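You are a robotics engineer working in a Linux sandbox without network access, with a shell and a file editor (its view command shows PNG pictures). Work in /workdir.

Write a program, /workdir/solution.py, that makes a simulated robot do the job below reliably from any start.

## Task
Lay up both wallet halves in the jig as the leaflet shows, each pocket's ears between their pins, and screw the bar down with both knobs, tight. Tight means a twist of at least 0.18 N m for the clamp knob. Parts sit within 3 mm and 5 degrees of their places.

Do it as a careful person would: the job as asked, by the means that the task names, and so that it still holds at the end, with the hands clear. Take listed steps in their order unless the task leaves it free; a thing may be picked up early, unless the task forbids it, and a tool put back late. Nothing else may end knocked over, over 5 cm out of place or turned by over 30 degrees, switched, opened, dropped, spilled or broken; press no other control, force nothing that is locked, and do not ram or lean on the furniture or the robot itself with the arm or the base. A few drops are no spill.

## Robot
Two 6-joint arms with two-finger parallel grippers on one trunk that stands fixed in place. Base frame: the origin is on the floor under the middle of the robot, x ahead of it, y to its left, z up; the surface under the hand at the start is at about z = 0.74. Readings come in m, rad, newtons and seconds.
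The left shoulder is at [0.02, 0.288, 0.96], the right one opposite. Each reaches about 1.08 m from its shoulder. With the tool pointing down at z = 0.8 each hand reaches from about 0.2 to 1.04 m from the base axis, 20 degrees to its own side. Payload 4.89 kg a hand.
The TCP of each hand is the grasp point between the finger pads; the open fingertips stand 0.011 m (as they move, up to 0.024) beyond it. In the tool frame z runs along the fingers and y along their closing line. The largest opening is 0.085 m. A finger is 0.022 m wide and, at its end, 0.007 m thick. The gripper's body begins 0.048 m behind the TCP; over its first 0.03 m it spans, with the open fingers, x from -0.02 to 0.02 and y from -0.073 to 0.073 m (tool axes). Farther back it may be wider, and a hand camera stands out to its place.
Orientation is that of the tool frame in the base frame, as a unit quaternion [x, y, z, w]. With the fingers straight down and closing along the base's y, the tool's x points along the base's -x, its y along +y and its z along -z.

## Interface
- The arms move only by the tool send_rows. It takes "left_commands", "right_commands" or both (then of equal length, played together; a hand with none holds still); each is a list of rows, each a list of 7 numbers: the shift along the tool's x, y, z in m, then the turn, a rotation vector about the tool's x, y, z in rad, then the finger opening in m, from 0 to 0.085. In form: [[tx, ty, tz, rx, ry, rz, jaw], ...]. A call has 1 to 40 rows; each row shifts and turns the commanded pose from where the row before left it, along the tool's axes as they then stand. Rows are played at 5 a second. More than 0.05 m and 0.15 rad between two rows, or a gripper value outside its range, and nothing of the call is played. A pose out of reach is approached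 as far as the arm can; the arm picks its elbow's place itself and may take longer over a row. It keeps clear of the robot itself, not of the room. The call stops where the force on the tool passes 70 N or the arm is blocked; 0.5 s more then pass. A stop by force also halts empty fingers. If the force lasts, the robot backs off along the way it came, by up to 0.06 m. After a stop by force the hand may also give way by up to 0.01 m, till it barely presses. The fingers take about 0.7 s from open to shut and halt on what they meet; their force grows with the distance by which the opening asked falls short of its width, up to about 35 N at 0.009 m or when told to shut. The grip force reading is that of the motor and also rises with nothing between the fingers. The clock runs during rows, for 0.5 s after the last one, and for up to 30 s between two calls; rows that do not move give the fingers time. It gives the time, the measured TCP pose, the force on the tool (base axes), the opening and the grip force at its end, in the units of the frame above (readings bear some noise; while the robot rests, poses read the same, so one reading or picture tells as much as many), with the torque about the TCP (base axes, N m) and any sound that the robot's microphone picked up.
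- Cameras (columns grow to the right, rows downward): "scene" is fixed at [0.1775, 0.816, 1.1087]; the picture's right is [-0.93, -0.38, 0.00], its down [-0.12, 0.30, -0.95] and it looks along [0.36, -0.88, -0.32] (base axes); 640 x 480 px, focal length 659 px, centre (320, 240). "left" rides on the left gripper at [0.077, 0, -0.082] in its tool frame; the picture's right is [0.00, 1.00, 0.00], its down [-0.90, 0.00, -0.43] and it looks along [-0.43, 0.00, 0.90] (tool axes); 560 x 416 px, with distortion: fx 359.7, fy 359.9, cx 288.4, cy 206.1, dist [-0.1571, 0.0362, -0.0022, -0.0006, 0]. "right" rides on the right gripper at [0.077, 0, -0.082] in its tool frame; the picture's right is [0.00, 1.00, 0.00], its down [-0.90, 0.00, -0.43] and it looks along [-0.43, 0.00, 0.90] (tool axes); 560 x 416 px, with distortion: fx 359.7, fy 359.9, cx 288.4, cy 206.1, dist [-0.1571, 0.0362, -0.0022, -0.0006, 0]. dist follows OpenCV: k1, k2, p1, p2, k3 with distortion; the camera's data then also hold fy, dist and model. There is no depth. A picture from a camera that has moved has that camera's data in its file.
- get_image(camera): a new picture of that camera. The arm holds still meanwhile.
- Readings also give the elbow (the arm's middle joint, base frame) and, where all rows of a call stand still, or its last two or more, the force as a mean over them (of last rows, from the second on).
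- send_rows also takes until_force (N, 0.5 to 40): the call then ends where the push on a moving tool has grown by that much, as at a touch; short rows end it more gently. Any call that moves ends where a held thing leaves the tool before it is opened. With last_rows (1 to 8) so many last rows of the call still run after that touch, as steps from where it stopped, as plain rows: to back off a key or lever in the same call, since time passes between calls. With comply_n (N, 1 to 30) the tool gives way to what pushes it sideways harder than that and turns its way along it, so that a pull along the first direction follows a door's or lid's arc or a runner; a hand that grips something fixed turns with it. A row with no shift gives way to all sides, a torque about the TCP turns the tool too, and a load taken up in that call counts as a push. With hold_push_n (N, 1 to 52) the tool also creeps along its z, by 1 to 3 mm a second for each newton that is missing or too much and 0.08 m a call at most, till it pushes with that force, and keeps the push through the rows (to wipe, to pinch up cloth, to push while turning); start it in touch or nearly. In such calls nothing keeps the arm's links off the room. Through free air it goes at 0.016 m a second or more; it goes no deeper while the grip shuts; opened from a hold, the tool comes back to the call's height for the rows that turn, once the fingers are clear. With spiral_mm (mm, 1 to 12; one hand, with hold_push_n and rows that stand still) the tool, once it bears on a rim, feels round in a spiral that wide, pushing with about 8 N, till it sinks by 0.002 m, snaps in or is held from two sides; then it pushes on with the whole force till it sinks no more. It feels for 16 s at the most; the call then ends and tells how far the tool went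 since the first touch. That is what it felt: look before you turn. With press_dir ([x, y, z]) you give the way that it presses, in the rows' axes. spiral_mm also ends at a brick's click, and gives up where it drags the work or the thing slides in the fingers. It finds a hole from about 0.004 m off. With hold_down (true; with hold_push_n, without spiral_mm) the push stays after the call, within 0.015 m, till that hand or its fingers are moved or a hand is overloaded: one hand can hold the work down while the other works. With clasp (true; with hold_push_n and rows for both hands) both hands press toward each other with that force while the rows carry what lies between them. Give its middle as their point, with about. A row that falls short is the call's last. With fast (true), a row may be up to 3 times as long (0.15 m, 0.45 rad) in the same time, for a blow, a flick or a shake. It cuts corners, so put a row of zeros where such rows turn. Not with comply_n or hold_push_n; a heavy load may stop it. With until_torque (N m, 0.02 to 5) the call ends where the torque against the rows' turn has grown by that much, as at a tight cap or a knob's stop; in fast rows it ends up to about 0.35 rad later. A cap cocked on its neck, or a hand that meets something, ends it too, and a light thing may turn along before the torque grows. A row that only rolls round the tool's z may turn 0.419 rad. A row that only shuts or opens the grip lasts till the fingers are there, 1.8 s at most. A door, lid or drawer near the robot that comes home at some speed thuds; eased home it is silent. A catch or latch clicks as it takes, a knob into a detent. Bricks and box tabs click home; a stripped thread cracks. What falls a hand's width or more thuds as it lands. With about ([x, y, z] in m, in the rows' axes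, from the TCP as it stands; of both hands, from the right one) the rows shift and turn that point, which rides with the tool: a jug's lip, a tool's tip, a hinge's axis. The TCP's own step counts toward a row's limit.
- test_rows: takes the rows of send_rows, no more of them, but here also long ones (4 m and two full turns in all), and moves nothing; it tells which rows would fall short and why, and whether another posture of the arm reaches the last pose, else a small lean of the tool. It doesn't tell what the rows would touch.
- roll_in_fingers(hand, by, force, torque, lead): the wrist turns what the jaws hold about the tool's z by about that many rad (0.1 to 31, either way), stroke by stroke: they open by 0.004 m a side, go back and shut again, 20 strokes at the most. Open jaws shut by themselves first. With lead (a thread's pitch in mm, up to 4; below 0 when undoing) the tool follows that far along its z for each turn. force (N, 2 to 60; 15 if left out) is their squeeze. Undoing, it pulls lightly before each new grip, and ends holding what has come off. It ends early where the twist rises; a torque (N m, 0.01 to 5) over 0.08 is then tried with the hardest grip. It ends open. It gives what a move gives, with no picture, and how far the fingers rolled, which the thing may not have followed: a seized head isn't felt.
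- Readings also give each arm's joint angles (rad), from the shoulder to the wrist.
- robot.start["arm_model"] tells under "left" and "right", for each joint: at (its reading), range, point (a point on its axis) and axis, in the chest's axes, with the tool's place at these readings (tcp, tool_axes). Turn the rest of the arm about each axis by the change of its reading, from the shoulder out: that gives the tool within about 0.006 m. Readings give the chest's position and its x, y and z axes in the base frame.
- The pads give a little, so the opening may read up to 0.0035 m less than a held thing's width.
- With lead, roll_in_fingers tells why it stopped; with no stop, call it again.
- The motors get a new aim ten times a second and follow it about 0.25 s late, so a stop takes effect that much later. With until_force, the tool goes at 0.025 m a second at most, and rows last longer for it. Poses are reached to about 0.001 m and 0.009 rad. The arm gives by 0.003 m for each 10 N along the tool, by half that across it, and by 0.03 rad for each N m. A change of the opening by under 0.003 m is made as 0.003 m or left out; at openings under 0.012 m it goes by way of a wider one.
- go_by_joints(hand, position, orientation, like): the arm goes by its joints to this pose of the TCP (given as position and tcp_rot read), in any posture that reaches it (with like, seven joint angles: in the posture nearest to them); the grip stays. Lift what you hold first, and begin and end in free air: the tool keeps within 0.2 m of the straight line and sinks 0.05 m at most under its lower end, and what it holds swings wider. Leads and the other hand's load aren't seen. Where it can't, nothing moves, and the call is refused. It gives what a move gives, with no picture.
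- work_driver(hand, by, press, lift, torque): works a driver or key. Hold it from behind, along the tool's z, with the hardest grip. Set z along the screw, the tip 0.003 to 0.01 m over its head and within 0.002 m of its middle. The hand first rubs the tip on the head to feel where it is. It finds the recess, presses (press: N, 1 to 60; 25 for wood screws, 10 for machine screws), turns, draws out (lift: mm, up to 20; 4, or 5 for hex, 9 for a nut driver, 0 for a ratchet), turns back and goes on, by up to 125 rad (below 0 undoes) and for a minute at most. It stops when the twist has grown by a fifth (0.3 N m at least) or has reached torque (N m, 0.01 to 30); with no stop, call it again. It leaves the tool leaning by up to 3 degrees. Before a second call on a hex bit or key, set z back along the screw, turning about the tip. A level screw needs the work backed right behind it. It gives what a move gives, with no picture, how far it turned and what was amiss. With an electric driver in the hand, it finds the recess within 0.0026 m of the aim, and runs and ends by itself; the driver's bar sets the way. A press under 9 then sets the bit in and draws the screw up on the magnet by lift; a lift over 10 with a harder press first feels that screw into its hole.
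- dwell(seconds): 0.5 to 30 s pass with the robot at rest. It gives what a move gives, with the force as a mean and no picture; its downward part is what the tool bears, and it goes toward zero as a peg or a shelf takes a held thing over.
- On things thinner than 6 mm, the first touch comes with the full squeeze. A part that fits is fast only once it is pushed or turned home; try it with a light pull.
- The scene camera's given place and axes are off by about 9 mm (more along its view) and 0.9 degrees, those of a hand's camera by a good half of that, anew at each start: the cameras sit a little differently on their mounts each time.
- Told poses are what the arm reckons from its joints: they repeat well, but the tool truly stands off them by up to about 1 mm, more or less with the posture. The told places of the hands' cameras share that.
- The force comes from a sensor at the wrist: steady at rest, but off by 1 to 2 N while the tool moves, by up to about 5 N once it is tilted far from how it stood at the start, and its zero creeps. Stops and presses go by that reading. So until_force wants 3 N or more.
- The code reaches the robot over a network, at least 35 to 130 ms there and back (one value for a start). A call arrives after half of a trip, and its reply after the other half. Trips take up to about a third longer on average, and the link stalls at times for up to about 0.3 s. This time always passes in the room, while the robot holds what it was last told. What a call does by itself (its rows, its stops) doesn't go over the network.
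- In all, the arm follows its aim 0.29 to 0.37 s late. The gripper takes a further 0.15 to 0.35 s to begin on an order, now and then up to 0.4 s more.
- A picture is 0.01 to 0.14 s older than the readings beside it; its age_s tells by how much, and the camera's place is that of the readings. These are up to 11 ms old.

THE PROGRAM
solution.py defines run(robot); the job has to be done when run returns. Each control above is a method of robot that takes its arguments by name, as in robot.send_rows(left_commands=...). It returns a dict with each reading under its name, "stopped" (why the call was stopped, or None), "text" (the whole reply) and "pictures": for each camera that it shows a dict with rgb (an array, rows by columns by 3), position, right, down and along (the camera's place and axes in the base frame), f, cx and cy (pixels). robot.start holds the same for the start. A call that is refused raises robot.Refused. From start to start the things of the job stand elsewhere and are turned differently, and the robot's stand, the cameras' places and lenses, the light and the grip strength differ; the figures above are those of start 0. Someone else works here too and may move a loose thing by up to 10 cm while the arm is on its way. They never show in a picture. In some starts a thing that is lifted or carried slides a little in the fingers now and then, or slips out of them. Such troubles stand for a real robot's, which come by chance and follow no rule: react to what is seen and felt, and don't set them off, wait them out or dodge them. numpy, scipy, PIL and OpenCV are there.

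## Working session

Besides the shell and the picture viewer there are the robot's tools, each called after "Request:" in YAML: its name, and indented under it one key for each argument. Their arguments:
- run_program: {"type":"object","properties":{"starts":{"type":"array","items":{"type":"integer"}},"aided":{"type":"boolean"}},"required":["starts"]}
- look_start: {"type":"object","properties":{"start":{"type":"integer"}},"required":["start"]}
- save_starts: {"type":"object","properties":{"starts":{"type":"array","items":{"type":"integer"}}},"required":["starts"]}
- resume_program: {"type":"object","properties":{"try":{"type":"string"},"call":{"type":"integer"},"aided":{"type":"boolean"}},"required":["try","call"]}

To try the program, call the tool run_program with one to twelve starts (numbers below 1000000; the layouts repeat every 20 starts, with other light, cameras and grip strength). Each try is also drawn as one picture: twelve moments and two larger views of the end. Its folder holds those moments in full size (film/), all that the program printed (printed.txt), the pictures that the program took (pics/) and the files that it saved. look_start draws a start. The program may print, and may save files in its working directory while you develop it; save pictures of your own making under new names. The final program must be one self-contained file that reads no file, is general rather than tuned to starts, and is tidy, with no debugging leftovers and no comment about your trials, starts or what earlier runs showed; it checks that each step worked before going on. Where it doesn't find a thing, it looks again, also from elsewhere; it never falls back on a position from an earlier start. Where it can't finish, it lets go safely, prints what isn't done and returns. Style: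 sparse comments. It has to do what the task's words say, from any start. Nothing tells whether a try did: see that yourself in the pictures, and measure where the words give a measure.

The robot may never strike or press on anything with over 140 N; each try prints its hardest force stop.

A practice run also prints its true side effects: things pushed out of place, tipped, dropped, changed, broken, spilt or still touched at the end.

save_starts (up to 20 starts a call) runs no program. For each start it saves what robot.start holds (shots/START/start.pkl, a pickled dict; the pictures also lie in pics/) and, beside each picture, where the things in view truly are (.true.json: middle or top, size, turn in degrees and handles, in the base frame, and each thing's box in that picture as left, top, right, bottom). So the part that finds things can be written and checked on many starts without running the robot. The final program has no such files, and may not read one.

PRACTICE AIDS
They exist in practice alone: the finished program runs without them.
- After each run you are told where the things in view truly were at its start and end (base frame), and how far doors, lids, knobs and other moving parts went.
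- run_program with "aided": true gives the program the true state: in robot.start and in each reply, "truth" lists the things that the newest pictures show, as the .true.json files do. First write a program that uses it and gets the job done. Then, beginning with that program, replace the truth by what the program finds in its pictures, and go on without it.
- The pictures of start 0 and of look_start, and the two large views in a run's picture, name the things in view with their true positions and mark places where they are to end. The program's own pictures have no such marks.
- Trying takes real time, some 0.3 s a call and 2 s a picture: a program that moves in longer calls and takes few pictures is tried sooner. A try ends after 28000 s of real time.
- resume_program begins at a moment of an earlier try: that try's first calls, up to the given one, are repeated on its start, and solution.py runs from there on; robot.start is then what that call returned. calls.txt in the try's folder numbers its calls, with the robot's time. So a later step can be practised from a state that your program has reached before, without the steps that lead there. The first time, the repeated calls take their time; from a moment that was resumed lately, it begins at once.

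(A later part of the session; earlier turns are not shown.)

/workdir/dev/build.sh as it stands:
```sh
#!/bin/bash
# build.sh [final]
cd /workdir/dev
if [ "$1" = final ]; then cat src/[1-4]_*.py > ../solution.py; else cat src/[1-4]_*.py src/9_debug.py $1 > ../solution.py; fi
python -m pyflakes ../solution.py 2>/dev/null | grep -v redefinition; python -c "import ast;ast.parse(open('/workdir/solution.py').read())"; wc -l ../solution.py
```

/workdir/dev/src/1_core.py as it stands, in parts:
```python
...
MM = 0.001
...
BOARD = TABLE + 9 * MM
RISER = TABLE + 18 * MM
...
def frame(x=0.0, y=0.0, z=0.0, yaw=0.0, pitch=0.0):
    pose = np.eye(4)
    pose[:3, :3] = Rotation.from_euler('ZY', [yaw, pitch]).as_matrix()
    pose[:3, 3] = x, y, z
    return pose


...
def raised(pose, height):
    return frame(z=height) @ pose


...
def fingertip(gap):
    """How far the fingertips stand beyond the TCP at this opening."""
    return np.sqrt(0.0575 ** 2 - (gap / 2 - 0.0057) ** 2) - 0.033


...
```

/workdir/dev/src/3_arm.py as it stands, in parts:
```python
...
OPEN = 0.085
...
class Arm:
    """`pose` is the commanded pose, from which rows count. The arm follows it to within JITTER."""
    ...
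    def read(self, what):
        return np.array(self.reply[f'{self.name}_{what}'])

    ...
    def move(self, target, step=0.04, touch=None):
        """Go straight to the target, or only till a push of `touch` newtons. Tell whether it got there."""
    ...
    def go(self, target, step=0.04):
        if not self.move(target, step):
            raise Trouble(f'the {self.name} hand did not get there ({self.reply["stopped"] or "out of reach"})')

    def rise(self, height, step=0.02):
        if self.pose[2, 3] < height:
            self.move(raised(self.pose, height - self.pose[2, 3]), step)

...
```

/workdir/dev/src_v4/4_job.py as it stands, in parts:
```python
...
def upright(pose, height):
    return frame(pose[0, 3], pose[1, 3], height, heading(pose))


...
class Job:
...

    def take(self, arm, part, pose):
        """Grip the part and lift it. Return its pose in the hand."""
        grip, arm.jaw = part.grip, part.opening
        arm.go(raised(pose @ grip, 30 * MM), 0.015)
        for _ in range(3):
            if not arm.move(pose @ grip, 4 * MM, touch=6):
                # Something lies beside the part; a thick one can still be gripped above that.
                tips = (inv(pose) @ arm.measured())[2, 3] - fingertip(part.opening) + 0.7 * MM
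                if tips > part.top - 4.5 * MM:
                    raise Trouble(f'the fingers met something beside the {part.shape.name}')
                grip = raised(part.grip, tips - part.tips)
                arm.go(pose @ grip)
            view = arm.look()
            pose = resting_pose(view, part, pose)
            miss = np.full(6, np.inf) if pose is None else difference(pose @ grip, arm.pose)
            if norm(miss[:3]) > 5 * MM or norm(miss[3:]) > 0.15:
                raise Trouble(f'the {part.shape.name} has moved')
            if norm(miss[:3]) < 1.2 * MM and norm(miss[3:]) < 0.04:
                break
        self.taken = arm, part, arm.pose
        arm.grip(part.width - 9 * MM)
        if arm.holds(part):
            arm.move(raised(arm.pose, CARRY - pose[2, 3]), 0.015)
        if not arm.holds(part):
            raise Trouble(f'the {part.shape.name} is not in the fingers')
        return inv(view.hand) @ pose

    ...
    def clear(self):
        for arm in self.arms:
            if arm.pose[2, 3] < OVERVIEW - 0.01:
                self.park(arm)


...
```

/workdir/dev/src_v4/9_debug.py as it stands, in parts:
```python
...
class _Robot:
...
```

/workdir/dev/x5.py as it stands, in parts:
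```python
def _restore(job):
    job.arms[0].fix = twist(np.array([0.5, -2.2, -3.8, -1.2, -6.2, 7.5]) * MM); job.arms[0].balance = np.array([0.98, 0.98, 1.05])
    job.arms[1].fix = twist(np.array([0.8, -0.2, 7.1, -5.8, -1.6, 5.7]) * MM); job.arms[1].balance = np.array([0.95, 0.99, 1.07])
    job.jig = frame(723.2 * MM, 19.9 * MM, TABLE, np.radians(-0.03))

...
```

Request:
run_program:
  starts: [95,96,97,107]
  aided: true

```text
start 95: the program ran to its end; ended at 261 s after 111 calls; force stops 0; side effects: none; picture: runs/035_start95/film.png
truly, at the start (base frame, m): wallet jig middle [0.625, 0.02, 0.77], turned -90.0 degrees; black lining middle [0.628, 0.432, 0.759], turned -94.0 degrees; tan skived pocket middle [0.487, 0.34, 0.759], turned -94.0 degrees; natural skived pocket middle [0.479, 0.238, 0.759], turned -94.0 degrees; tan skived pocket middle [0.494, 0.441, 0.759], turned -94.0 degrees; red tooled pocket middle [0.6, 0.331, 0.759], turned -94.0 degrees; black lining middle [0.61, -0.406, 0.759], turned -91.0 degrees; tan skived pocket middle [0.476, -0.402, 0.759], turned -91.0 degrees; natural skived pocket middle [0.481, -0.198, 0.759], turned -91.0 degrees; tan skived pocket middle [0.478, -0.3, 0.759], turned -91.0 degrees; red tooled pocket middle [0.592, -0.303, 0.759], turned -91.0 degrees; clamp bar middle [0.718, -0.306, 0.757], turned -91.0 degrees; clamp knob middle [0.593, 0.23, 0.757], turned -94.0 degrees; clamp knob middle [0.595, -0.201, 0.757], turned -91.0 degrees; parts board middle [0.58, -0.303, 0.749], turned -91.0 degrees; parts board middle [0.588, 0.332, 0.749], turned -94.0 degrees
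truly, at the end (base frame, m): wallet jig middle [0.625, 0.02, 0.77], turned -90.0 degrees; black lining middle [0.627, 0.076, 0.768], turned -90.0 degrees; tan skived pocket middle [0.487, 0.34, 0.759], turned -94.0 degrees; natural skived pocket middle [0.479, 0.238, 0.759], turned -94.0 degrees; tan skived pocket middle [0.494, 0.441, 0.759], turned -94.0 degrees; red tooled pocket middle [0.6, 0.331, 0.759], turned -94.0 degrees; black lining middle [0.611, -0.386, 0.758], turned -95.0 degrees; tan skived pocket middle [0.476, -0.402, 0.759], turned -91.0 degrees; natural skived pocket middle [0.481, -0.198, 0.759], turned -91.0 degrees; tan skived pocket middle [0.478, -0.3, 0.759], turned -91.0 degrees; red tooled pocket middle [0.592, -0.303, 0.759], turned -91.0 degrees; clamp bar middle [0.718, -0.306, 0.757], turned -91.0 degrees; clamp knob middle [0.593, 0.23, 0.757], turned -94.0 degrees; clamp knob middle [0.595, -0.201, 0.757], turned -91.0 degrees; parts board middle [0.588, 0.332, 0.749], turned -94.0 degrees; wallet leaflet middle [0.882, 0.018, 0.873], turned -94.0 degrees
DROP 2 A; 62 the lining is not in the fingers
72 the fingers met something beside the lining
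81 the fingers met something beside the lining
90 the fingers met something beside the lining
99 the fingers met something beside the lining
108 the fingers met something beside the lining
Stopped: the fingers met something beside the lining. Not done: right layer 1 (lining), left layer 2 (tan pocket), right layer 2 (tan pocket), left layer 3 (natural pocket), right layer 3 (natural pocket), left layer 4 (tan pocket), right layer 4 (tan pocket), left layer 5 (red pocket), right layer 5 (red pocket), clamp bar, left knob, right knob.

start 96: the program ran to its end; ended at 1124 s after 405 calls; force stops 0; side effects: none; picture: runs/035_start96/film.png
truly, at the start (base frame, m): wallet jig middle [0.575, 0.02, 0.77], turned -90.0 degrees; black lining middle [0.579, 0.444, 0.759], turned -92.0 degrees; tan skived pocket middle [0.441, 0.347, 0.759], turned -92.0 degrees; natural skived pocket middle [0.438, 0.245, 0.759], turned -92.0 degrees; tan skived pocket middle [0.445, 0.449, 0.759], turned -92.0 degrees; red tooled pocket middle [0.555, 0.343, 0.759], turned -92.0 degrees; black lining middle [0.562, -0.411, 0.759], turned -88.0 degrees; tan skived pocket middle [0.428, -0.415, 0.759], turned -88.0 degrees; natural skived pocket middle [0.421, -0.211, 0.759], turned -88.0 degrees; tan skived pocket middle [0.425, -0.313, 0.759], turned -88.0 degrees; red tooled pocket middle [0.539, -0.309, 0.759], turned -88.0 degrees; clamp bar middle [0.665, -0.305, 0.757], turned -88.0 degrees; clamp knob middle [0.552, 0.241, 0.757], turned -92.0 degrees; clamp knob middle [0.535, -0.207, 0.757], turned -88.0 degrees; parts board middle [0.527, -0.31, 0.749], turned -88.0 degrees; parts board middle [0.543, 0.343, 0.749], turned -92.0 degrees
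truly, at the end (base frame, m): wallet jig middle [0.575, 0.021, 0.77], turned -90.0 degrees; black lining middle [0.576, 0.077, 0.768], turned -90.0 degrees; tan skived pocket middle [0.557, 0.077, 0.773], turned -90.0 degrees; natural skived pocket middle [0.572, 0.077, 0.771], turned -90.0 degrees; tan skived pocket middle [0.586, 0.077, 0.769], turned -89.0 degrees; red tooled pocket middle [0.548, 0.077, 0.774], turned -90.0 degrees; black lining middle [0.576, -0.035, 0.768], turned -90.0 degrees; tan skived pocket middle [0.557, -0.035, 0.773], turned -90.0 degrees; natural skived pocket middle [0.572, -0.035, 0.771], turned -90.0 degrees; tan skived pocket middle [0.586, -0.034, 0.769], turned -90.0 degrees; red tooled pocket middle [0.548, -0.035, 0.774], turned -90.0 degrees; clamp bar middle [0.553, 0.021, 0.783], turned -90.0 degrees; clamp knob middle [0.552, 0.131, 0.799], turned -171.0 degrees; clamp knob middle [0.553, -0.089, 0.799], turned -120.0 degrees; parts board middle [0.527, -0.31, 0.749], turned -88.0 degrees; parts board middle [0.543, 0.343, 0.749], turned -92.0 degrees
DROP 1 D; 43 the left hand did not get there (dropped)
DROP 3 D; 87 the left hand did not get there (dropped)
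DROP 4 D; 129 the right hand did not get there (dropped)
DROP 5 D; 151 the left hand did not get there (dropped)
DROP 6 A; 170 the natural pocket is not in the fingers
DROP 8 D; 232 the right hand did not get there (dropped)
DROP 9 D; 254 the left hand did not get there (dropped)
DROP 11 A; 295 the clamp bar is not in the fingers
DROP 12 A; 333 the knob is not in the fingers

start 97: the program ran to its end; ended at 296 s after 126 calls; force stops 0; side effects: none; picture: runs/035_start97/film.png
truly, at the start (base frame, m): wallet jig middle [0.575, -0.03, 0.77], turned -90.0 degrees; black lining middle [0.563, 0.394, 0.759], turned -92.0 degrees; tan skived pocket middle [0.426, 0.295, 0.759], turned -92.0 degrees; natural skived pocket middle [0.424, 0.193, 0.759], turned -92.0 degrees; tan skived pocket middle [0.429, 0.397, 0.759], turned -92.0 degrees; red tooled pocket middle [0.54, 0.292, 0.759], turned -92.0 degrees; black lining middle [0.558, -0.454, 0.759], turned -93.0 degrees; tan skived pocket middle [0.425, -0.446, 0.759], turned -93.0 degrees; natural skived pocket middle [0.437, -0.242, 0.759], turned -93.0 degrees; tan skived pocket middle [0.431, -0.344, 0.759], turned -93.0 degrees; red tooled pocket middle [0.545, -0.351, 0.759], turned -93.0 degrees; clamp bar middle [0.67, -0.358, 0.757], turned -93.0 degrees; clamp knob middle [0.538, 0.19, 0.757], turned -92.0 degrees; clamp knob middle [0.538, -0.241, 0.757], turned -63.0 degrees; parts board middle [0.533, -0.35, 0.749], turned -93.0 degrees; parts board middle [0.528, 0.293, 0.749], turned -92.0 degrees
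truly, at the end (base frame, m): wallet jig middle [0.575, -0.03, 0.77], turned -90.0 degrees; black lining middle [0.577, 0.026, 0.768], turned -90.0 degrees; tan skived pocket middle [0.426, 0.295, 0.759], turned -92.0 degrees; natural skived pocket middle [0.424, 0.193, 0.759], turned -92.0 degrees; tan skived pocket middle [0.429, 0.397, 0.759], turned -92.0 degrees; red tooled pocket middle [0.54, 0.292, 0.759], turned -92.0 degrees; black lining middle [0.559, -0.433, 0.758], turned -87.0 degrees; tan skived pocket middle [0.425, -0.446, 0.759], turned -93.0 degrees; natural skived pocket middle [0.437, -0.242, 0.759], turned -93.0 degrees; tan skived pocket middle [0.431, -0.344, 0.759], turned -93.0 degrees; red tooled pocket middle [0.545, -0.351, 0.759], turned -93.0 degrees; clamp bar middle [0.67, -0.358, 0.757], turned -93.0 degrees; clamp knob middle [0.538, 0.19, 0.757], turned -92.0 degrees; clamp knob middle [0.538, -0.241, 0.757], turned -63.0 degrees; parts board middle [0.528, 0.293, 0.749], turned -92.0 degrees; wallet leaflet middle [0.825, -0.018, 0.873], turned -90.0 degrees
DROP 1 A; 40 the lining is not in the fingers
DROP 2 A; 77 the lining is not in the fingers
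87 the fingers met something beside the lining
96 the fingers met something beside the lining
105 the fingers met something beside the lining
114 the fingers met something beside the lining
123 the fingers met something beside the lining
Stopped: the fingers met something beside the lining. Not done: right layer 1 (lining), left layer 2 (tan pocket), right layer 2 (tan pocket), left layer 3 (natural pocket), right layer 3 (natural pocket), left layer 4 (tan pocket), right layer 4 (tan pocket), left layer 5 (red pocket), right layer 5 (red pocket), clamp bar, left knob, right knob.

start 107: the program ran to its end; ended at 1126 s after 390 calls; force stops 0; side effects: none; picture: runs/035_start107/film.png
truly, at the start (base frame, m): wallet jig middle [0.71, -0.084, 0.77], turned 1.0 degrees; black lining middle [0.711, 0.393, 0.759], turned -91.0 degrees; tan skived pocket middle [0.576, 0.293, 0.759], turned -91.0 degrees; natural skived pocket middle [0.575, 0.191, 0.759], turned -91.0 degrees; tan skived pocket middle [0.577, 0.395, 0.759], turned -91.0 degrees; red tooled pocket middle [0.69, 0.292, 0.759], turned -91.0 degrees; black lining middle [0.732, -0.437, 0.759], turned -90.0 degrees; tan skived pocket middle [0.598, -0.437, 0.759], turned -90.0 degrees; natural skived pocket middle [0.598, -0.233, 0.759], turned -90.0 degrees; tan skived pocket middle [0.598, -0.335, 0.759], turned -90.0 degrees; red tooled pocket middle [0.712, -0.335, 0.759], turned -90.0 degrees; clamp bar middle [0.838, -0.335, 0.757], turned -90.0 degrees; clamp knob middle [0.689, 0.19, 0.757], turned -91.0 degrees; clamp knob middle [0.712, -0.233, 0.757], turned -90.0 degrees; parts board middle [0.7, -0.335, 0.749], turned -90.0 degrees; parts board middle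 [0.678, 0.292, 0.749], turned -91.0 degrees
truly, at the end (base frame, m): wallet jig middle [0.709, -0.084, 0.77], turned 1.0 degrees; black lining middle [0.654, -0.083, 0.768], turned 0.0 degrees; tan skived pocket middle [0.653, -0.102, 0.773], turned 0.0 degrees; natural skived pocket middle [0.654, -0.087, 0.771], turned 1.0 degrees; tan skived pocket middle [0.653, -0.073, 0.769], turned 1.0 degrees; red tooled pocket middle [0.654, -0.112, 0.774], turned 1.0 degrees; black lining middle [0.765, -0.081, 0.768], turned 1.0 degrees; tan skived pocket middle [0.766, -0.073, 0.769], turned 1.0 degrees; natural skived pocket middle [0.766, -0.087, 0.771], turned 1.0 degrees; tan skived pocket middle [0.766, -0.101, 0.773], turned 1.0 degrees; red tooled pocket middle [0.766, -0.111, 0.774], turned 1.0 degrees; clamp bar middle [0.709, -0.105, 0.783], turned -179.0 degrees; clamp knob middle [0.6, -0.107, 0.799], turned -33.0 degrees; clamp knob middle [0.82, -0.105, 0.799], turned -29.0 degrees; parts board middle [0.678, 0.292, 0.749], turned -91.0 degrees; parts board middle [0.7, -0.335, 0.749], turned -90.0 degrees
DROP 1 A; 40 the lining is not in the fingers
DROP 2 A; 78 the lining is not in the fingers
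DROP 7 D; 206 the left hand did not get there (dropped)
DROP 10 A; 270 the red pocket is not in the fingers
DROP 12 D; 334 the left hand did not get there (dropped)
```

```bash
cd /workdir; grep -n -A22 "DROP 2" runs/035_start95/log.txt | cut -c1-260; ls runs/035_start95/pics | tail -22 | grep png
```

```text
20:[60 126s] DROP 2 A lining
21-[62 129s] TROUBLE the lining is not in the fingers
22-[66 137s] JIG True (626.4 18.5 740.0|y0.13 p-0.00 r0.00) best q0.95   TRUE err [ 1.4 -1.5  0. ] yaw -90.0 tilt 0
23-[70 150s]   fit find (611.4 -388.3 757.5|y-4.73 p-1.01 r-14.00) q0.97/125 inhand (21.1 -0.6 -91.4|y-0.17 p-0.84 r-14.18)   TRUE err [ 0.4 -2.1  0.2] yaw -95.0 tilt 14
24-[70 150s] FIND right lining (611.4 -388.3 757.5|y-4.73 p-1.01 r-14.00) q0.97/125   TRUE err [ 0.4 -2.1  0.2] yaw -95.0 tilt 14
25-[72 155s]   ROBOT send_rows ["stopped in row 8 (right hand): the force on the tool changed by as much as was asked; the commanded pose now lies on the row's line, as far along as the tool got"] [0.5893, -0.382, 0.7747] [-0.5, 0.3, 1.5] 0.0683
26-[72 155s] TROUBLE the fingers met something beside the lining
27-[75 163s] JIG True (626.4 18.4 740.0|y0.10 p-0.00 r0.00) best q0.96   TRUE err [ 1.4 -1.6  0. ] yaw -90.0 tilt 0
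28-[79 175s]   fit find (611.6 -388.1 757.3|y-4.75 p-1.07 r-14.04) q0.96/123 inhand (21.2 -0.5 -92.0|y0.05 p-1.09 r-14.23)   TRUE err [ 0.6 -2.   0. ] yaw -95.0 tilt 14
29-[79 175s] FIND right lining (611.6 -388.1 757.3|y-4.75 p-1.07 r-14.04) q0.96/123   TRUE err [ 0.6 -2.   0. ] yaw -95.0 tilt 14
30-[81 180s]   ROBOT send_rows ["stopped in row 8 (right hand): the force on the tool changed by as much as was asked; the commanded pose now lies on the row's line, as far along as the tool got"] [0.5898, -0.3822, 0.7748] [-0.5, 0.1, 1.5] 0.0683
31-[81 180s] TROUBLE the fingers met something beside the lining
32-[84 187s] JIG True (626.2 18.5 740.0|y0.09 p-0.00 r0.00) best q0.93   TRUE err [ 1.2 -1.5  0. ] yaw -90.0 tilt 0
33-[88 200s]   fit find (611.5 -388.1 757.3|y-4.74 p-1.10 r-13.97) q0.96/123 inhand (21.1 -0.4 -91.8|y-0.12 p-1.15 r-13.90)   TRUE err [ 0.5 -1.9  0.1] yaw -95.0 tilt 14
34-[88 200s] FIND right lining (611.5 -388.1 757.3|y-4.74 p-1.10 r-13.97) q0.96/123   TRUE err [ 0.5 -1.9  0.1] yaw -95.0 tilt 14
35-[90 204s]   ROBOT send_rows ["stopped in row 8 (right hand): the force on the tool changed by as much as was asked; the commanded pose now lies on the row's line, as far along as the tool got"] [0.5894, -0.3817, 0.775] [-0.4, 0.0, 2.3] 0.0683
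36-[90 204s] TROUBLE the fingers met something beside the lining
37-[93 212s] JIG True (626.2 18.8 740.0|y0.12 p-0.00 r0.00) best q0.92   TRUE err [ 1.2 -1.2  0. ] yaw -90.0 tilt 0
38-[97 224s]   fit find (611.6 -388.1 757.2|y-4.79 p-1.24 r-14.06) q0.93/117 inhand (21.3 0.1 -92.0|y0.09 p-1.51 r-13.99)   TRUE err [ 0.6 -1.9  0. ] yaw -95.0 tilt 14
39-[97 224s] FIND right lining (611.6 -388.1 757.2|y-4.79 p-1.24 r-14.06) q0.93/117   TRUE err [ 0.6 -1.9  0. ] yaw -95.0 tilt 14
40-[99 229s]   ROBOT send_rows ["stopped in row 8 (right hand): the force on the tool changed by as much as was asked; the commanded pose now lies on the row's line, as far along as the tool got"] [0.5903, -0.3816, 0.775] [-0.2, 0.3, 1.9] 0.0683
41-[99 229s] TROUBLE the fingers met something beside the lining
42-[102 236s] JIG True (626.4 18.5 740.0|y0.07 p-0.00 r0.00) best q0.93   TRUE err [ 1.4 -1.5  0. ] yaw -90.0 tilt 0
100_right.png
106_right.png
109_right.png
111_right.png
117_right.png
120_right.png
122_right.png
128_right.png
131_right.png
133_right.png
139_right.png
```

```bash
cd /workdir; python - <<'E'
import cv2,numpy as np,glob
f=sorted(glob.glob('runs/035_start95/pics/*_right.png'))
f=f[-3:]
print(f)
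g=sorted(glob.glob('runs/035_start95/film/*'))
print(g)
cv2.imwrite('/tmp/a.png',np.hstack([cv2.imread(x) for x in f]))
E
grep -n -B1 -A8 "DROP" runs/035_start107/log.txt runs/035_start96/log.txt | grep "DROP\|FIND" | cut -c1-200
```

```text
['runs/035_start95/pics/131_right.png', 'runs/035_start95/pics/133_right.png', 'runs/035_start95/pics/139_right.png']
['runs/035_start95/film/00_0s.png', 'runs/035_start95/film/01_27s.png', 'runs/035_start95/film/02_41s.png', 'runs/035_start95/film/03_64s.png', 'runs/035_start95/film/04_83s.png', 'runs/035_start95/film/05_96s.png', 'runs/035_start95/film/06_118s.png', 'runs/035_start95/film/07_131s.png', 'runs/035_start95/film/08_170s.png', 'runs/035_start95/film/09_207s.png', 'runs/035_start95/film/10_232s.png', 'runs/035_start95/film/11_261s.png']
runs/035_start107/log.txt:8:[38 90s] DROP 1 A lining
runs/035_start107/log.txt-12-[48 114s] FIND left lining (710.4 395.8 758.0|y-0.54 p0.00 r-0.00) q1.00/130   TRUE err [ 0.4  1.8 -0.2] yaw -91.0 tilt 0
runs/035_start107/log.txt:26:[76 166s] DROP 2 A lining
runs/035_start107/log.txt-30-[86 188s] FIND right lining (730.7 -437.7 758.0|y0.05 p0.00 r0.00) q0.99/129   TRUE err [-0.3 -0.7 -0.2] yaw -90.0 tilt 0
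runs/035_start107/log.txt:94:[204 406s] DROP 7 D tan pocket
runs/035_start107/log.txt-101-[218 441s] FIND right tan pocket (598.3 -335.8 758.0|y0.13 p0.00 r0.00) q1.00/115   TRUE err [ 0.3 -0.8 -0.2] yaw -90.0 tilt 0
runs/035_start107/log.txt:127:[268 532s] DROP 10 A red pocket
runs/035_start107/log.txt-131-[278 555s] FIND right red pocket (719.6 -336.1 758.0|y-0.29 p-0.00 r0.00) q0.99/119   TRUE err [ 0.6 -1.1 -0.2] yaw -90.0 tilt 0
runs/035_start107/log.txt:159:[332 655s] DROP 12 D knob
runs/035_start96/log.txt:10:[41 96s] DROP 1 D lining
runs/035_start96/log.txt-17-[55 124s] FIND right lining (562.5 -410.1 758.0|y2.21 p0.00 r-0.00) q0.95/124   TRUE err [ 0.5  0.9 -0.2] yaw -88.0 tilt 0
runs/035_start96/log.txt:33:[85 179s] DROP 3 D tan pocket
runs/035_start96/log.txt:58:[127 252s] DROP 4 D tan pocket
runs/035_start96/log.txt-65-[141 282s] FIND left natural pocket (435.2 245.9 758.0|y-1.82 p0.00 r0.00) q0.97/108   TRUE err [-2.8  0.9 -0.2] yaw -92.0 tilt 0
runs/035_start96/log.txt:69:[149 296s] DROP 5 D natural pocket
runs/035_start96/log.txt-76-[163 326s] FIND right natural pocket (421.4 -211.1 758.0|y2.22 p0.00 r-0.00) q0.92/99   TRUE err [ 0.4 -0.1 -0.2] yaw -88.0 tilt 0
runs/035_start96/log.txt:78:[168 336s] DROP 6 A natural pocket
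runs/035_start96/log.txt-82-[178 359s] FIND right natural pocket (435.1 -210.9 758.0|y1.45 p0.00 r0.00) q0.92/99   TRUE err [ 0.1  0.1 -0.2] yaw -89.0 tilt 0
runs/035_start96/log.txt:110:[230 450s] DROP 8 D tan pocket
runs/035_start96/log.txt-117-[244 479s] FIND left red pocket (552.4 343.5 758.0|y-1.80 p-0.00 r-0.00) q1.00/120   TRUE err [-2.6  0.5 -0.2] yaw -92.0 tilt 0
runs/035_start96/log.txt:121:[252 495s] DROP 9 D red pocket
runs/035_start96/log.txt-128-[266 522s] FIND right red pocket (539.2 -308.9 758.0|y2.17 p-0.00 r-0.00) q0.99/119   TRUE err [ 0.2  0.1 -0.2] yaw -88.0 tilt 0
runs/035_start96/log.txt:142:[293 568s] DROP 11 A clamp bar
runs/035_start96/log.txt-146-[303 592s] FIND right clamp bar (665.5 -306.9 749.0|y91.94 p-0.00 r-0.00) q0.98/155   TRUE err [0.5 0.1 0. ] yaw -88.0 tilt 0
runs/035_start96/log.txt:160:[331 642s] DROP 12 A knob
runs/035_start96/log.txt-164-[341 662s] FIND left knob (549.0 241.7 749.0|y-1.97 p0.00 r-0.00) q0.93/60   TRUE err [-3.   0.7 -0. ] yaw -92.0 tilt 0
```

View /tmp/a.png

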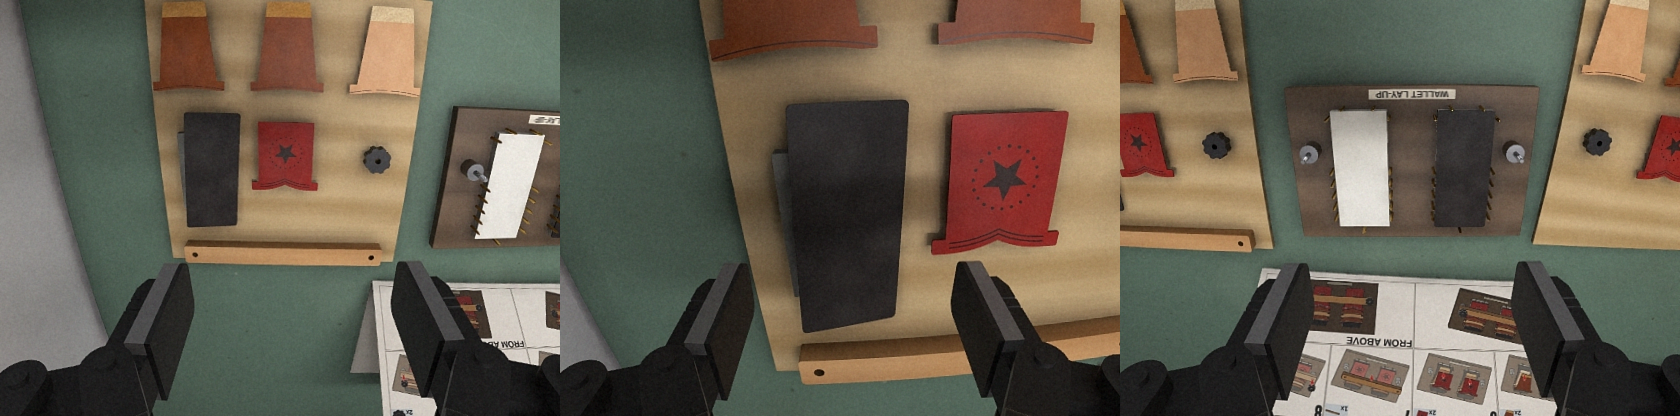

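```bash
cd /workdir; cat dev/mk_resume.py; sed -n 60,72p runs/035_start95/calls.txt | cut -c1-150; sed -n 1,4p runs/035_start95/log.txt; sed -n 76,84p runs/035_start97/calls.txt | cut -c1-150;  grep -A5 "DROP 2" runs/035_start97/log.txt | cut -c1-200
```

```text
"""mk_resume.py run -> prints python that restores calibration"""
import sys,re
t=open(f'/workdir/runs/{sys.argv[1]}/log.txt').read().split('\n')
print('def _restore(job):')
for i,a in enumerate(('left','right')):
    l=[x for x in t if 'calibrated True '+a in x][-1]
    g=re.findall(r'\[([-\d\. e]+)\]',l)
    print(f'    job.arms[{i}].fix = twist(np.array({[float(x) for x in g[0].split()]}) * MM); job.arms[{i}].balance = np.array({[float(x) for x in g[1].split()]})')
m=re.search(r'\(([-\d.]+) ([-\d.]+) ([-\d.]+)\|y([-\d.]+)',l)
print(f'    job.jig = frame({m[1]} * MM, {m[2]} * MM, TABLE, np.radians({m[4]}))')
60 126.4 s send_rows
61 128.1 s send_rows
62 129.4 s send_rows
63 130.9 s send_rows
64 132.6 s send_rows
65 137.3 s send_rows
66 137.4 s get_image
67 145.7 s send_rows
68 145.8 s get_image
69 150.3 s send_rows
70 150.4 s get_image
71 153.1 s send_rows
72 155.4 s send_rows
[3 5s] JIG True (615.5 21.4 740.0|y-0.24 p0.00 r0.00) best q0.84   TRUE err [-9.5  1.4  0. ] yaw -90.0 tilt 0
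[13 32s] calibrated True left [ 2.   8.1  0.8 -2.7 -5.  -6.1] (625.4 21.5 740.0|y-0.06 p0.00 r-0.00) q0.94 [0.98 1.   1.02]   TRUE err [ 0.4  1.5 -0. ] yaw -90.0 tilt 0
[17 41s] JIG True (624.6 18.5 740.0|y0.32 p-0.00 r0.00) best q0.90   TRUE err [-0.4 -1.5  0. ] yaw -90.0 tilt 0
[27 68s] calibrated True right [-1.6 -0.2  3.2 -4.   3.5  4.5] (626.2 18.9 740.0|y0.06 p-0.00 r0.00) q0.94 [0.97 0.99 1.04]   TRUE err [ 1.2 -1.1  0. ] yaw -90.0 tilt 0
76 161.6 s send_rows
77 163.1 s send_rows
78 164.5 s send_rows
79 166.3 s send_rows
80 171.0 s send_rows
81 171.1 s get_image
82 178.9 s send_rows
83 178.9 s get_image
84 183.4 s send_rows
[75 160s] DROP 2 A lining
[77 163s] TROUBLE the lining is not in the fingers
[81 171s] JIG True (574.0 -30.7 740.0|y0.08 p-0.00 r0.00) best q0.95   TRUE err [-1.  -0.7  0. ] yaw -90.0 tilt 0
[85 183s]   fit find (558.9 -432.8 757.3|y2.55 p1.32 r-12.31) q0.94/120 inhand (21.7 0.2 -91.7|y0.23 p1.15 r-12.47)   TRUE err [-0.1  0.4  0.1] yaw -87.0 tilt 13
[85 183s] FIND right lining (558.9 -432.8 757.3|y2.55 p1.32 r-12.31) q0.94/120   TRUE err [-0.1  0.4  0.1] yaw -87.0 tilt 13
[87 189s]   ROBOT send_rows ["stopped in row 9 (right hand): the force on the tool changed by as much as was asked; the commanded pose now lies on the row's line, as far along as the tool got"] [0.536
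```

```bash
cd /workdir/dev; python - <<'E'
p='src/4_job.py'; s=open(p).read()
s=s.replace('''    def take(self, arm, part, pose):
''','''    def push_back(self, arm, pose):
        """Push leather that leans off its riser back onto it, by its lower edge."""
        uphill = np.sign(pose[2, 1])
        hand = upright(pose, BOARD - 1.5 * MM + fingertip(OPEN)) @ frame(y=uphill * 8 * MM)
        arm.rise(hand[2, 3] + 30 * MM)
        arm.jaw = OPEN
        arm.go(raised(hand, 30 * MM), 0.015)
        arm.move(hand, 2 * MM, touch=3)
        arm.move(arm.pose @ frame(y=uphill * 23 * MM), 3 * MM, touch=15)

    def take(self, arm, part, pose):
''')
s=s.replace('''                if tips > part.top - 4.5 * MM:
''','''                if tips > part.top - 4.5 * MM:
                    if part.rest == RISER and abs(pose[2, 3] - RISER) < 5 * MM and abs(pose[2, 1]) > 0.1:
                        self.push_back(arm, pose)
''')
open(p,'w').write(s)
E
for r in 95 97; do (python mk_resume.py 035_start$r; cat <<'E'
_ai = Arm.__init__
def run(robot):
    np.set_printoptions(suppress=True, linewidth=200)
    r = _Robot(robot); st = dict(robot.start); st['pictures'] = {n: robot.get_image(camera=n)['pictures'][n] for n in ('left', 'right')}; r.start = st
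    job = Job(r); _restore(job)
    steps = job.steps(); job.laid.append((steps[0][3].shape, steps[0][4]))
    try: steps[1][1](*steps[1][2:]); job.clear()
    except Trouble as t: print('FAILED', t)
    print(open('log.txt').read()[:3500])
E
) > x9_$r.py; done; ./build.sh x9_95.py
```

```text
1027 ../solution.py
```

Request:
resume_program:
  try: "035_start95"
  call: 66
  aided: true

```text
start 95: the program ran to its end; ended at 213 s after 37 calls; force stops 0; side effects: none; picture: runs/036_start95/film.png
truly, at the start (base frame, m): wallet jig middle [0.625, 0.02, 0.77], turned -90.0 degrees; black lining middle [0.628, 0.432, 0.759], turned -94.0 degrees; tan skived pocket middle [0.487, 0.34, 0.759], turned -94.0 degrees; natural skived pocket middle [0.479, 0.238, 0.759], turned -94.0 degrees; tan skived pocket middle [0.494, 0.441, 0.759], turned -94.0 degrees; red tooled pocket middle [0.6, 0.331, 0.759], turned -94.0 degrees; black lining middle [0.61, -0.406, 0.759], turned -91.0 degrees; tan skived pocket middle [0.476, -0.402, 0.759], turned -91.0 degrees; natural skived pocket middle [0.481, -0.198, 0.759], turned -91.0 degrees; tan skived pocket middle [0.478, -0.3, 0.759], turned -91.0 degrees; red tooled pocket middle [0.592, -0.303, 0.759], turned -91.0 degrees; clamp bar middle [0.718, -0.306, 0.757], turned -91.0 degrees; clamp knob middle [0.593, 0.23, 0.757], turned -94.0 degrees; clamp knob middle [0.595, -0.201, 0.757], turned -91.0 degrees; parts board middle [0.58, -0.303, 0.749], turned -91.0 degrees; parts board middle [0.588, 0.332, 0.749], turned -94.0 degrees
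truly, at the end (base frame, m): wallet jig middle [0.625, 0.02, 0.77], turned -90.0 degrees; black lining middle [0.627, 0.076, 0.768], turned -90.0 degrees; tan skived pocket middle [0.487, 0.34, 0.759], turned -94.0 degrees; natural skived pocket middle [0.479, 0.238, 0.759], turned -94.0 degrees; tan skived pocket middle [0.494, 0.441, 0.759], turned -94.0 degrees; red tooled pocket middle [0.6, 0.331, 0.759], turned -94.0 degrees; black lining middle [0.627, -0.036, 0.768], turned -90.0 degrees; tan skived pocket middle [0.476, -0.402, 0.759], turned -91.0 degrees; natural skived pocket middle [0.481, -0.198, 0.759], turned -91.0 degrees; tan skived pocket middle [0.478, -0.3, 0.759], turned -91.0 degrees; red tooled pocket middle [0.592, -0.303, 0.759], turned -91.0 degrees; clamp bar middle [0.718, -0.306, 0.757], turned -91.0 degrees; clamp knob middle [0.593, 0.23, 0.757], turned -94.0 degrees; clamp knob middle [0.595, -0.201, 0.757], turned -91.0 degrees; parts board middle [0.58, -0.303, 0.749], turned -91.0 degrees; parts board middle [0.588, 0.332, 0.749], turned -94.0 degrees
10 the fingers met something beside the lining
[4 146s]   fit find (611.5 -388.0 757.8|y-4.71 p-0.90 r-14.03) q0.96/123 inhand (20.5 -0.6 -91.1|y0.16 p-0.86 r-14.46)   TRUE err [ 0.5 -1.8  0.5] yaw -95.0 tilt 14
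[4 146s] FIND right lining (611.5 -388.0 757.8|y-4.71 p-0.90 r-14.03) q0.96/123   TRUE err [ 0.5 -1.8  0.5] yaw -95.0 tilt 14
[6 151s]   ROBOT send_rows ["stopped in row 9 (right hand): the force on the tool changed by as much as was asked; the commanded pose now lies on the row's line, as far along as the tool got"] [0.5892, -0.3817, 0.7741] [-0.6, -0.3, 2.5] 0.0704
[9 158s]   ROBOT send_rows ["stopped in row 16 (right hand): the force on the tool changed by as much as was asked; the commanded pose now lies on the row's line, as far along as the tool got"] [0.6106, -0.3959, 0.7602] [0.0, 0.4, 0.9] 0.0853
[10 161s] TROUBLE the fingers met something beside the lining
[13 168s] JIG True (626.6 18.6 740.0|y0.05 p-0.00 r0.00) best q0.91   TRUE err [ 1.6 -1.4  0. ] yaw -90.0 tilt 0
[17 181s]   fit find (609.1 -407.9 758.4|y-4.82 p-0.65 r-0.14) q0.95/125 inhand (21.3 -1.4 -90.7|y-0.06 p-0.96 r-0.43)   TRUE err [ 0.1 -1.9  0.2] yaw -95.0 tilt 0
[17 181s] FIND right lining (609.1 -407.9 758.0|y-4.81 p-0.00 r-0.00) q0.74/108   TRUE err [ 0.1 -1.9 -0.2] yaw -95.0 tilt 0
[20 186s]   fit take (609.4 -407.9 758.0|y-4.76 p-0.00 r-0.00) q0.92/72 inhand (22.1 -1.0 -11.5|y-0.02 p-0.34 r-0.29)   TRUE err [ 0.4 -1.9 -0.2] yaw -95.0 tilt 0
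[24 197s]   fit align (629.4 -36.1 840.7|y-0.30 p-0.00 r0.51) q0.93/56 inhand (22.5 0.0 -11.9|y-0.32 p-0.50 r-0.03)   TRUE err [ 0.4 -1.1  0.5] yaw -90.0 tilt 1
[24 197s]   jig (626.0 19.2 740.1|y0.14 p-0.07 r-0.02) q0.83/169
[26 199s]   fit align (628.4 -36.8 784.6|y-0.30 p-0.29 r0.17) q0.95/57 inhand (22.5 -0.0 -11.7|y-0.33 p-0.58 r0.08)   TRUE err [ 0.4 -1.8  0.4] yaw -90.0 tilt 1
[26 199s]   jig (625.8 19.0 740.1|y0.14 p-0.10 r0.02) q0.85/119
[29 203s]   fit insert (627.9 -36.5 775.6|y0.23 p0.32 r0.07) q0.92/55 inhand (22.5 0.0 -11.9|y-0.29 p-0.37 r0.25)   TRUE err [ 0.9 -1.5 -0.6] yaw -90.0 tilt 1
[29 203s]   inserted [ 0.6055 -0.0357  0.7876] [0.1 0.2 0.2] 0.0598
[33 207s]   fit inspect (628.2 -37.3 767.3|y0.07 p-0.01 r-0.11) q0.85/110 inhand (22.5 -0.7 -67.2|y0.04 p-0.29 r-0.24)   TRUE err [ 1.2 -1.3  0.1] yaw -90.0 tilt 0
[33 207s]   jig (626.0 19.0 740.2|y0.11 p-0.08 r0.00) q0.84/196
[33 207s] INSPECT right lining (array([ 0.1, -0.2,  0.2, -2. ,  1.1, -0.7]), np.True_)
```

```bash
cd /workdir/dev; sed -i -e "s/^STAGES = .*/STAGES = ['A', 'A', 'D']/" x8.py; ./build.sh x8.py
```

```text
1037 ../solution.py
```

Request:
run_program:
  starts: [97,98,99,109]
  aided: true

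```text
start 97: the program ran to its end; ended at 636 s after 295 calls; force stops 0; side effects: none; picture: runs/037_start97/film.png
truly, at the start (base frame, m): wallet jig middle [0.575, -0.03, 0.77], turned -90.0 degrees; black lining middle [0.563, 0.394, 0.759], turned -92.0 degrees; tan skived pocket middle [0.426, 0.295, 0.759], turned -92.0 degrees; natural skived pocket middle [0.424, 0.193, 0.759], turned -92.0 degrees; tan skived pocket middle [0.429, 0.397, 0.759], turned -92.0 degrees; red tooled pocket middle [0.54, 0.292, 0.759], turned -92.0 degrees; black lining middle [0.558, -0.454, 0.759], turned -93.0 degrees; tan skived pocket middle [0.425, -0.446, 0.759], turned -93.0 degrees; natural skived pocket middle [0.437, -0.242, 0.759], turned -93.0 degrees; tan skived pocket middle [0.431, -0.344, 0.759], turned -93.0 degrees; red tooled pocket middle [0.545, -0.351, 0.759], turned -93.0 degrees; clamp bar middle [0.67, -0.358, 0.757], turned -93.0 degrees; clamp knob middle [0.538, 0.19, 0.757], turned -92.0 degrees; clamp knob middle [0.538, -0.241, 0.757], turned -63.0 degrees; parts board middle [0.533, -0.35, 0.749], turned -93.0 degrees; parts board middle [0.528, 0.293, 0.749], turned -92.0 degrees
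truly, at the end (base frame, m): wallet jig middle [0.575, -0.03, 0.77], turned -90.0 degrees; black lining middle [0.577, 0.027, 0.768], turned -90.0 degrees; tan skived pocket middle [0.586, 0.026, 0.769], turned -90.0 degrees; natural skived pocket middle [0.423, 0.153, 0.751], turned -67.0 degrees; tan skived pocket middle [0.429, 0.397, 0.759], turned -92.0 degrees; red tooled pocket middle [0.54, 0.292, 0.759], turned -92.0 degrees; black lining middle [0.577, -0.086, 0.768], turned -90.0 degrees; tan skived pocket middle [0.586, -0.086, 0.769], turned -90.0 degrees; natural skived pocket middle [0.437, -0.242, 0.759], turned -93.0 degrees; tan skived pocket middle [0.437, -0.345, 0.759], turned -92.0 degrees; red tooled pocket middle [0.545, -0.351, 0.759], turned -93.0 degrees; clamp bar middle [0.67, -0.358, 0.757], turned -93.0 degrees; clamp knob middle [0.538, 0.19, 0.757], turned -92.0 degrees; clamp knob middle [0.538, -0.241, 0.757], turned -63.0 degrees; parts board middle [0.533, -0.35, 0.749], turned -93.0 degrees; parts board middle [0.528, 0.293, 0.749], turned -92.0 degrees
DROP 1 A; 40 the lining is not in the fingers
54 the fingers met something beside the lining
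DROP 2 A; 90 the lining is not in the fingers
DROP 3 A; 127 the tan pocket is not in the fingers
DROP 4 A; 164 the tan pocket is not in the fingers
DROP 5 A; 201 the natural pocket is not in the fingers
219 the left hand did not get there (out of reach)
239 the left hand did not get there (out of reach)
254 the left hand did not get there (out of reach)
269 the left hand did not get there (out of reach)
284 the left hand did not get there (out of reach)
Stopped: the left hand did not get there (out of reach). Not done: left layer 3 (natural pocket), right layer 3 (natural pocket), left layer 4 (tan pocket), right layer 4 (tan pocket), left layer 5 (red pocket), right layer 5 (red pocket), clamp bar, left knob, right knob.

start 98: the program ran to its end; ended at 1390 s after 513 calls; force stops 0; side effects: none; picture: runs/037_start98/film.png
truly, at the start (base frame, m): wallet jig middle [0.725, 0.02, 0.77], turned -90.0 degrees; black lining middle [0.729, 0.441, 0.759], turned -93.0 degrees; tan skived pocket middle [0.59, 0.347, 0.759], turned -93.0 degrees; natural skived pocket middle [0.584, 0.245, 0.759], turned -93.0 degrees; tan skived pocket middle [0.596, 0.449, 0.759], turned -93.0 degrees; red tooled pocket middle [0.703, 0.34, 0.759], turned -93.0 degrees; black lining middle [0.71, -0.396, 0.759], turned -92.0 degrees; tan skived pocket middle [0.576, -0.391, 0.759], turned -92.0 degrees; natural skived pocket middle [0.585, -0.187, 0.759], turned -92.0 degrees; tan skived pocket middle [0.581, -0.289, 0.759], turned -92.0 degrees; red tooled pocket middle [0.695, -0.294, 0.759], turned -92.0 degrees; clamp bar middle [0.82, -0.299, 0.757], turned -92.0 degrees; clamp knob middle [0.697, 0.238, 0.757], turned -93.0 degrees; clamp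 knob middle [0.695, -0.18, 0.757], turned -103.0 degrees; parts board middle [0.683, -0.293, 0.749], turned -92.0 degrees; parts board middle [0.691, 0.341, 0.749], turned -93.0 degrees
truly, at the end (base frame, m): wallet jig middle [0.724, 0.021, 0.77], turned -90.0 degrees; black lining middle [0.727, 0.076, 0.768], turned -90.0 degrees; tan skived pocket middle [0.708, 0.076, 0.773], turned -90.0 degrees; natural skived pocket middle [0.722, 0.076, 0.771], turned -90.0 degrees; tan skived pocket middle [0.736, 0.076, 0.769], turned -90.0 degrees; red tooled pocket middle [0.697, 0.076, 0.774], turned -90.0 degrees; black lining middle [0.726, -0.035, 0.768], turned -90.0 degrees; tan skived pocket middle [0.735, -0.035, 0.769], turned -90.0 degrees; natural skived pocket middle [0.721, -0.037, 0.771], turned -89.0 degrees; tan skived pocket middle [0.707, -0.036, 0.773], turned -90.0 degrees; red tooled pocket middle [0.698, -0.036, 0.774], turned -90.0 degrees; clamp bar middle [0.703, 0.02, 0.783], turned -90.0 degrees; clamp knob middle [0.703, 0.131, 0.799], turned -122.0 degrees; clamp knob middle [0.702, -0.089, 0.799], turned -165.0 degrees; parts board middle [0.683, -0.293, 0.749], turned -92.0 degrees; parts board middle [0.691, 0.338, 0.749], turned -93.0 degrees
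DROP 1 A; 40 the lining is not in the fingers
DROP 2 A; 77 the lining is not in the fingers
DROP 3 A; 114 the tan pocket is not in the fingers
DROP 4 A; 151 the tan pocket is not in the fingers
DROP 5 A; 190 the natural pocket is not in the fingers
DROP 6 A; 227 the natural pocket is not in the fingers
DROP 7 A; 264 the tan pocket is not in the fingers
DROP 8 D; 304 the right hand did not get there (dropped)
DROP 9 D; 326 the left hand did not get there (dropped)
DROP 10 A; 345 the red pocket is not in the fingers
DROP 11 D; 386 the right hand did not get there (dropped)
DROP 12 D; 428 the left hand did not get there (dropped)
455 the knob has moved
DROP 13 A; 470 the knob is not in the fingers

start 99: the program ran to its end; ended at 246 s after 96 calls; force stops 0; side effects: none; picture: runs/037_start99/film.png
truly, at the start (base frame, m): wallet jig middle [0.675, -0.08, 0.77], turned -90.0 degrees; black lining middle [0.675, 0.327, 0.759], turned -89.0 degrees; tan skived pocket middle [0.543, 0.222, 0.759], turned -89.0 degrees; natural skived pocket middle [0.545, 0.12, 0.759], turned -89.0 degrees; tan skived pocket middle [0.541, 0.324, 0.759], turned -89.0 degrees; red tooled pocket middle [0.657, 0.224, 0.759], turned -89.0 degrees; black lining middle [0.665, -0.488, 0.759], turned -89.0 degrees; tan skived pocket middle [0.531, -0.491, 0.759], turned -89.0 degrees; natural skived pocket middle [0.526, -0.287, 0.759], turned -89.0 degrees; tan skived pocket middle [0.528, -0.389, 0.759], turned -89.0 degrees; red tooled pocket middle [0.642, -0.386, 0.759], turned -89.0 degrees; clamp bar middle [0.768, -0.384, 0.757], turned -89.0 degrees; clamp knob middle [0.659, 0.122, 0.757], turned -89.0 degrees; clamp knob middle [0.622, -0.294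, 0.757], turned -145.0 degrees; parts board middle [0.63, -0.387, 0.749], turned -89.0 degrees; parts board middle [0.645, 0.224, 0.749], turned -89.0 degrees
truly, at the end (base frame, m): wallet jig middle [0.675, -0.08, 0.77], turned -90.0 degrees; black lining middle [0.674, 0.373, 0.749], turned -89.0 degrees; tan skived pocket middle [0.543, 0.222, 0.759], turned -89.0 degrees; natural skived pocket middle [0.545, 0.12, 0.759], turned -89.0 degrees; tan skived pocket middle [0.541, 0.324, 0.759], turned -89.0 degrees; red tooled pocket middle [0.657, 0.225, 0.759], turned -89.0 degrees; black lining middle [0.665, -0.488, 0.759], turned -89.0 degrees; tan skived pocket middle [0.531, -0.491, 0.759], turned -89.0 degrees; natural skived pocket middle [0.526, -0.287, 0.759], turned -89.0 degrees; tan skived pocket middle [0.528, -0.389, 0.759], turned -89.0 degrees; red tooled pocket middle [0.642, -0.386, 0.759], turned -89.0 degrees; clamp bar middle [0.768, -0.384, 0.757], turned -89.0 degrees; clamp knob middle [0.659, 0.123, 0.757], turned -89.0 degrees; clamp knob middle [0.622, -0.294, 0.757], turned -145.0 degrees; parts board middle [0.63, -0.387, 0.749], turned -89.0 degrees; wallet leaflet middle [0.933, -0.102, 0.873], turned -89.0 degrees
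DROP 1 A; 40 the lining is not in the fingers
50 the fingers met something beside the lining
65 the lining is not in the fingers
75 the fingers met something beside the lining
84 the fingers met something beside the lining
93 the fingers met something beside the lining
Stopped: the fingers met something beside the lining. Not done: left layer 1 (lining), right layer 1 (lining), left layer 2 (tan pocket), right layer 2 (tan pocket), left layer 3 (natural pocket), right layer 3 (natural pocket), left layer 4 (tan pocket), right layer 4 (tan pocket), left layer 5 (red pocket), right layer 5 (red pocket), clamp bar, left knob, right knob.

start 109: the program ran to its end; ended at 1024 s after 507 calls; force stops 0; side effects: none; picture: runs/037_start109/film.png
truly, at the start (base frame, m): wallet jig middle [0.556, -0.114, 0.77], turned 6.0 degrees; black lining middle [0.579, 0.342, 0.759], turned -93.0 degrees; tan skived pocket middle [0.439, 0.248, 0.759], turned -93.0 degrees; natural skived pocket middle [0.433, 0.146, 0.759], turned -93.0 degrees; tan skived pocket middle [0.445, 0.35, 0.759], turned -93.0 degrees; red tooled pocket middle [0.553, 0.241, 0.759], turned -93.0 degrees; black lining middle [0.554, -0.509, 0.759], turned -93.0 degrees; tan skived pocket middle [0.421, -0.501, 0.759], turned -93.0 degrees; natural skived pocket middle [0.433, -0.297, 0.759], turned -93.0 degrees; tan skived pocket middle [0.427, -0.399, 0.759], turned -93.0 degrees; red tooled pocket middle [0.54, -0.406, 0.759], turned -93.0 degrees; clamp bar middle [0.666, -0.413, 0.757], turned -93.0 degrees; clamp knob middle [0.547, 0.139, 0.757], turned -93.0 degrees; clamp knob middle [0.552, -0.289, 0.757], turned -27.0 degrees; parts board middle [0.528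, -0.405, 0.749], turned -93.0 degrees; parts board middle [0.541, 0.242, 0.749], turned -93.0 degrees
truly, at the end (base frame, m): wallet jig middle [0.556, -0.114, 0.77], turned 6.0 degrees; black lining middle [0.5, -0.118, 0.768], turned 6.0 degrees; tan skived pocket middle [0.503, -0.137, 0.773], turned 6.0 degrees; natural skived pocket middle [0.502, -0.123, 0.771], turned 6.0 degrees; tan skived pocket middle [0.499, -0.109, 0.769], turned 6.0 degrees; red tooled pocket middle [0.504, -0.146, 0.774], turned 6.0 degrees; black lining middle [0.611, -0.106, 0.768], turned 6.0 degrees; tan skived pocket middle [0.611, -0.097, 0.769], turned 6.0 degrees; natural skived pocket middle [0.612, -0.11, 0.771], turned 6.0 degrees; tan skived pocket middle [0.614, -0.125, 0.772], turned 6.0 degrees; red tooled pocket middle [0.615, -0.135, 0.774], turned 6.0 degrees; clamp bar middle [0.558, -0.137, 0.784], turned -174.0 degrees; clamp knob middle [0.449, -0.147, 0.8], turned 50.0 degrees; clamp knob middle [0.552, -0.289, 0.757], turned -27.0 degrees; parts board middle [0.528, -0.405, 0.749], turned -93.0 degrees; parts board middle [0.541, 0.242, 0.749], turned -93.0 degrees
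DROP 1 D; 44 the left hand did not get there (dropped)
DROP 2 A; 63 the lining is not in the fingers
DROP 3 A; 100 the tan pocket is not in the fingers
DROP 4 D; 140 the right hand did not get there (dropped)
DROP 5 A; 159 the natural pocket is not in the fingers
DROP 6 A; 196 the natural pocket is not in the fingers
DROP 7 D; 236 the left hand did not get there (dropped)
DROP 8 D; 258 the right hand did not get there (dropped)
DROP 9 A; 277 the red pocket is not in the fingers
DROP 10 A; 315 the red pocket is not in the fingers
DROP 11 A; 352 the clamp bar is not in the fingers
DROP 12 A; 392 the knob is not in the fingers
Stopped: the knob is not in the fingers. Not done: left knob, right knob.
```

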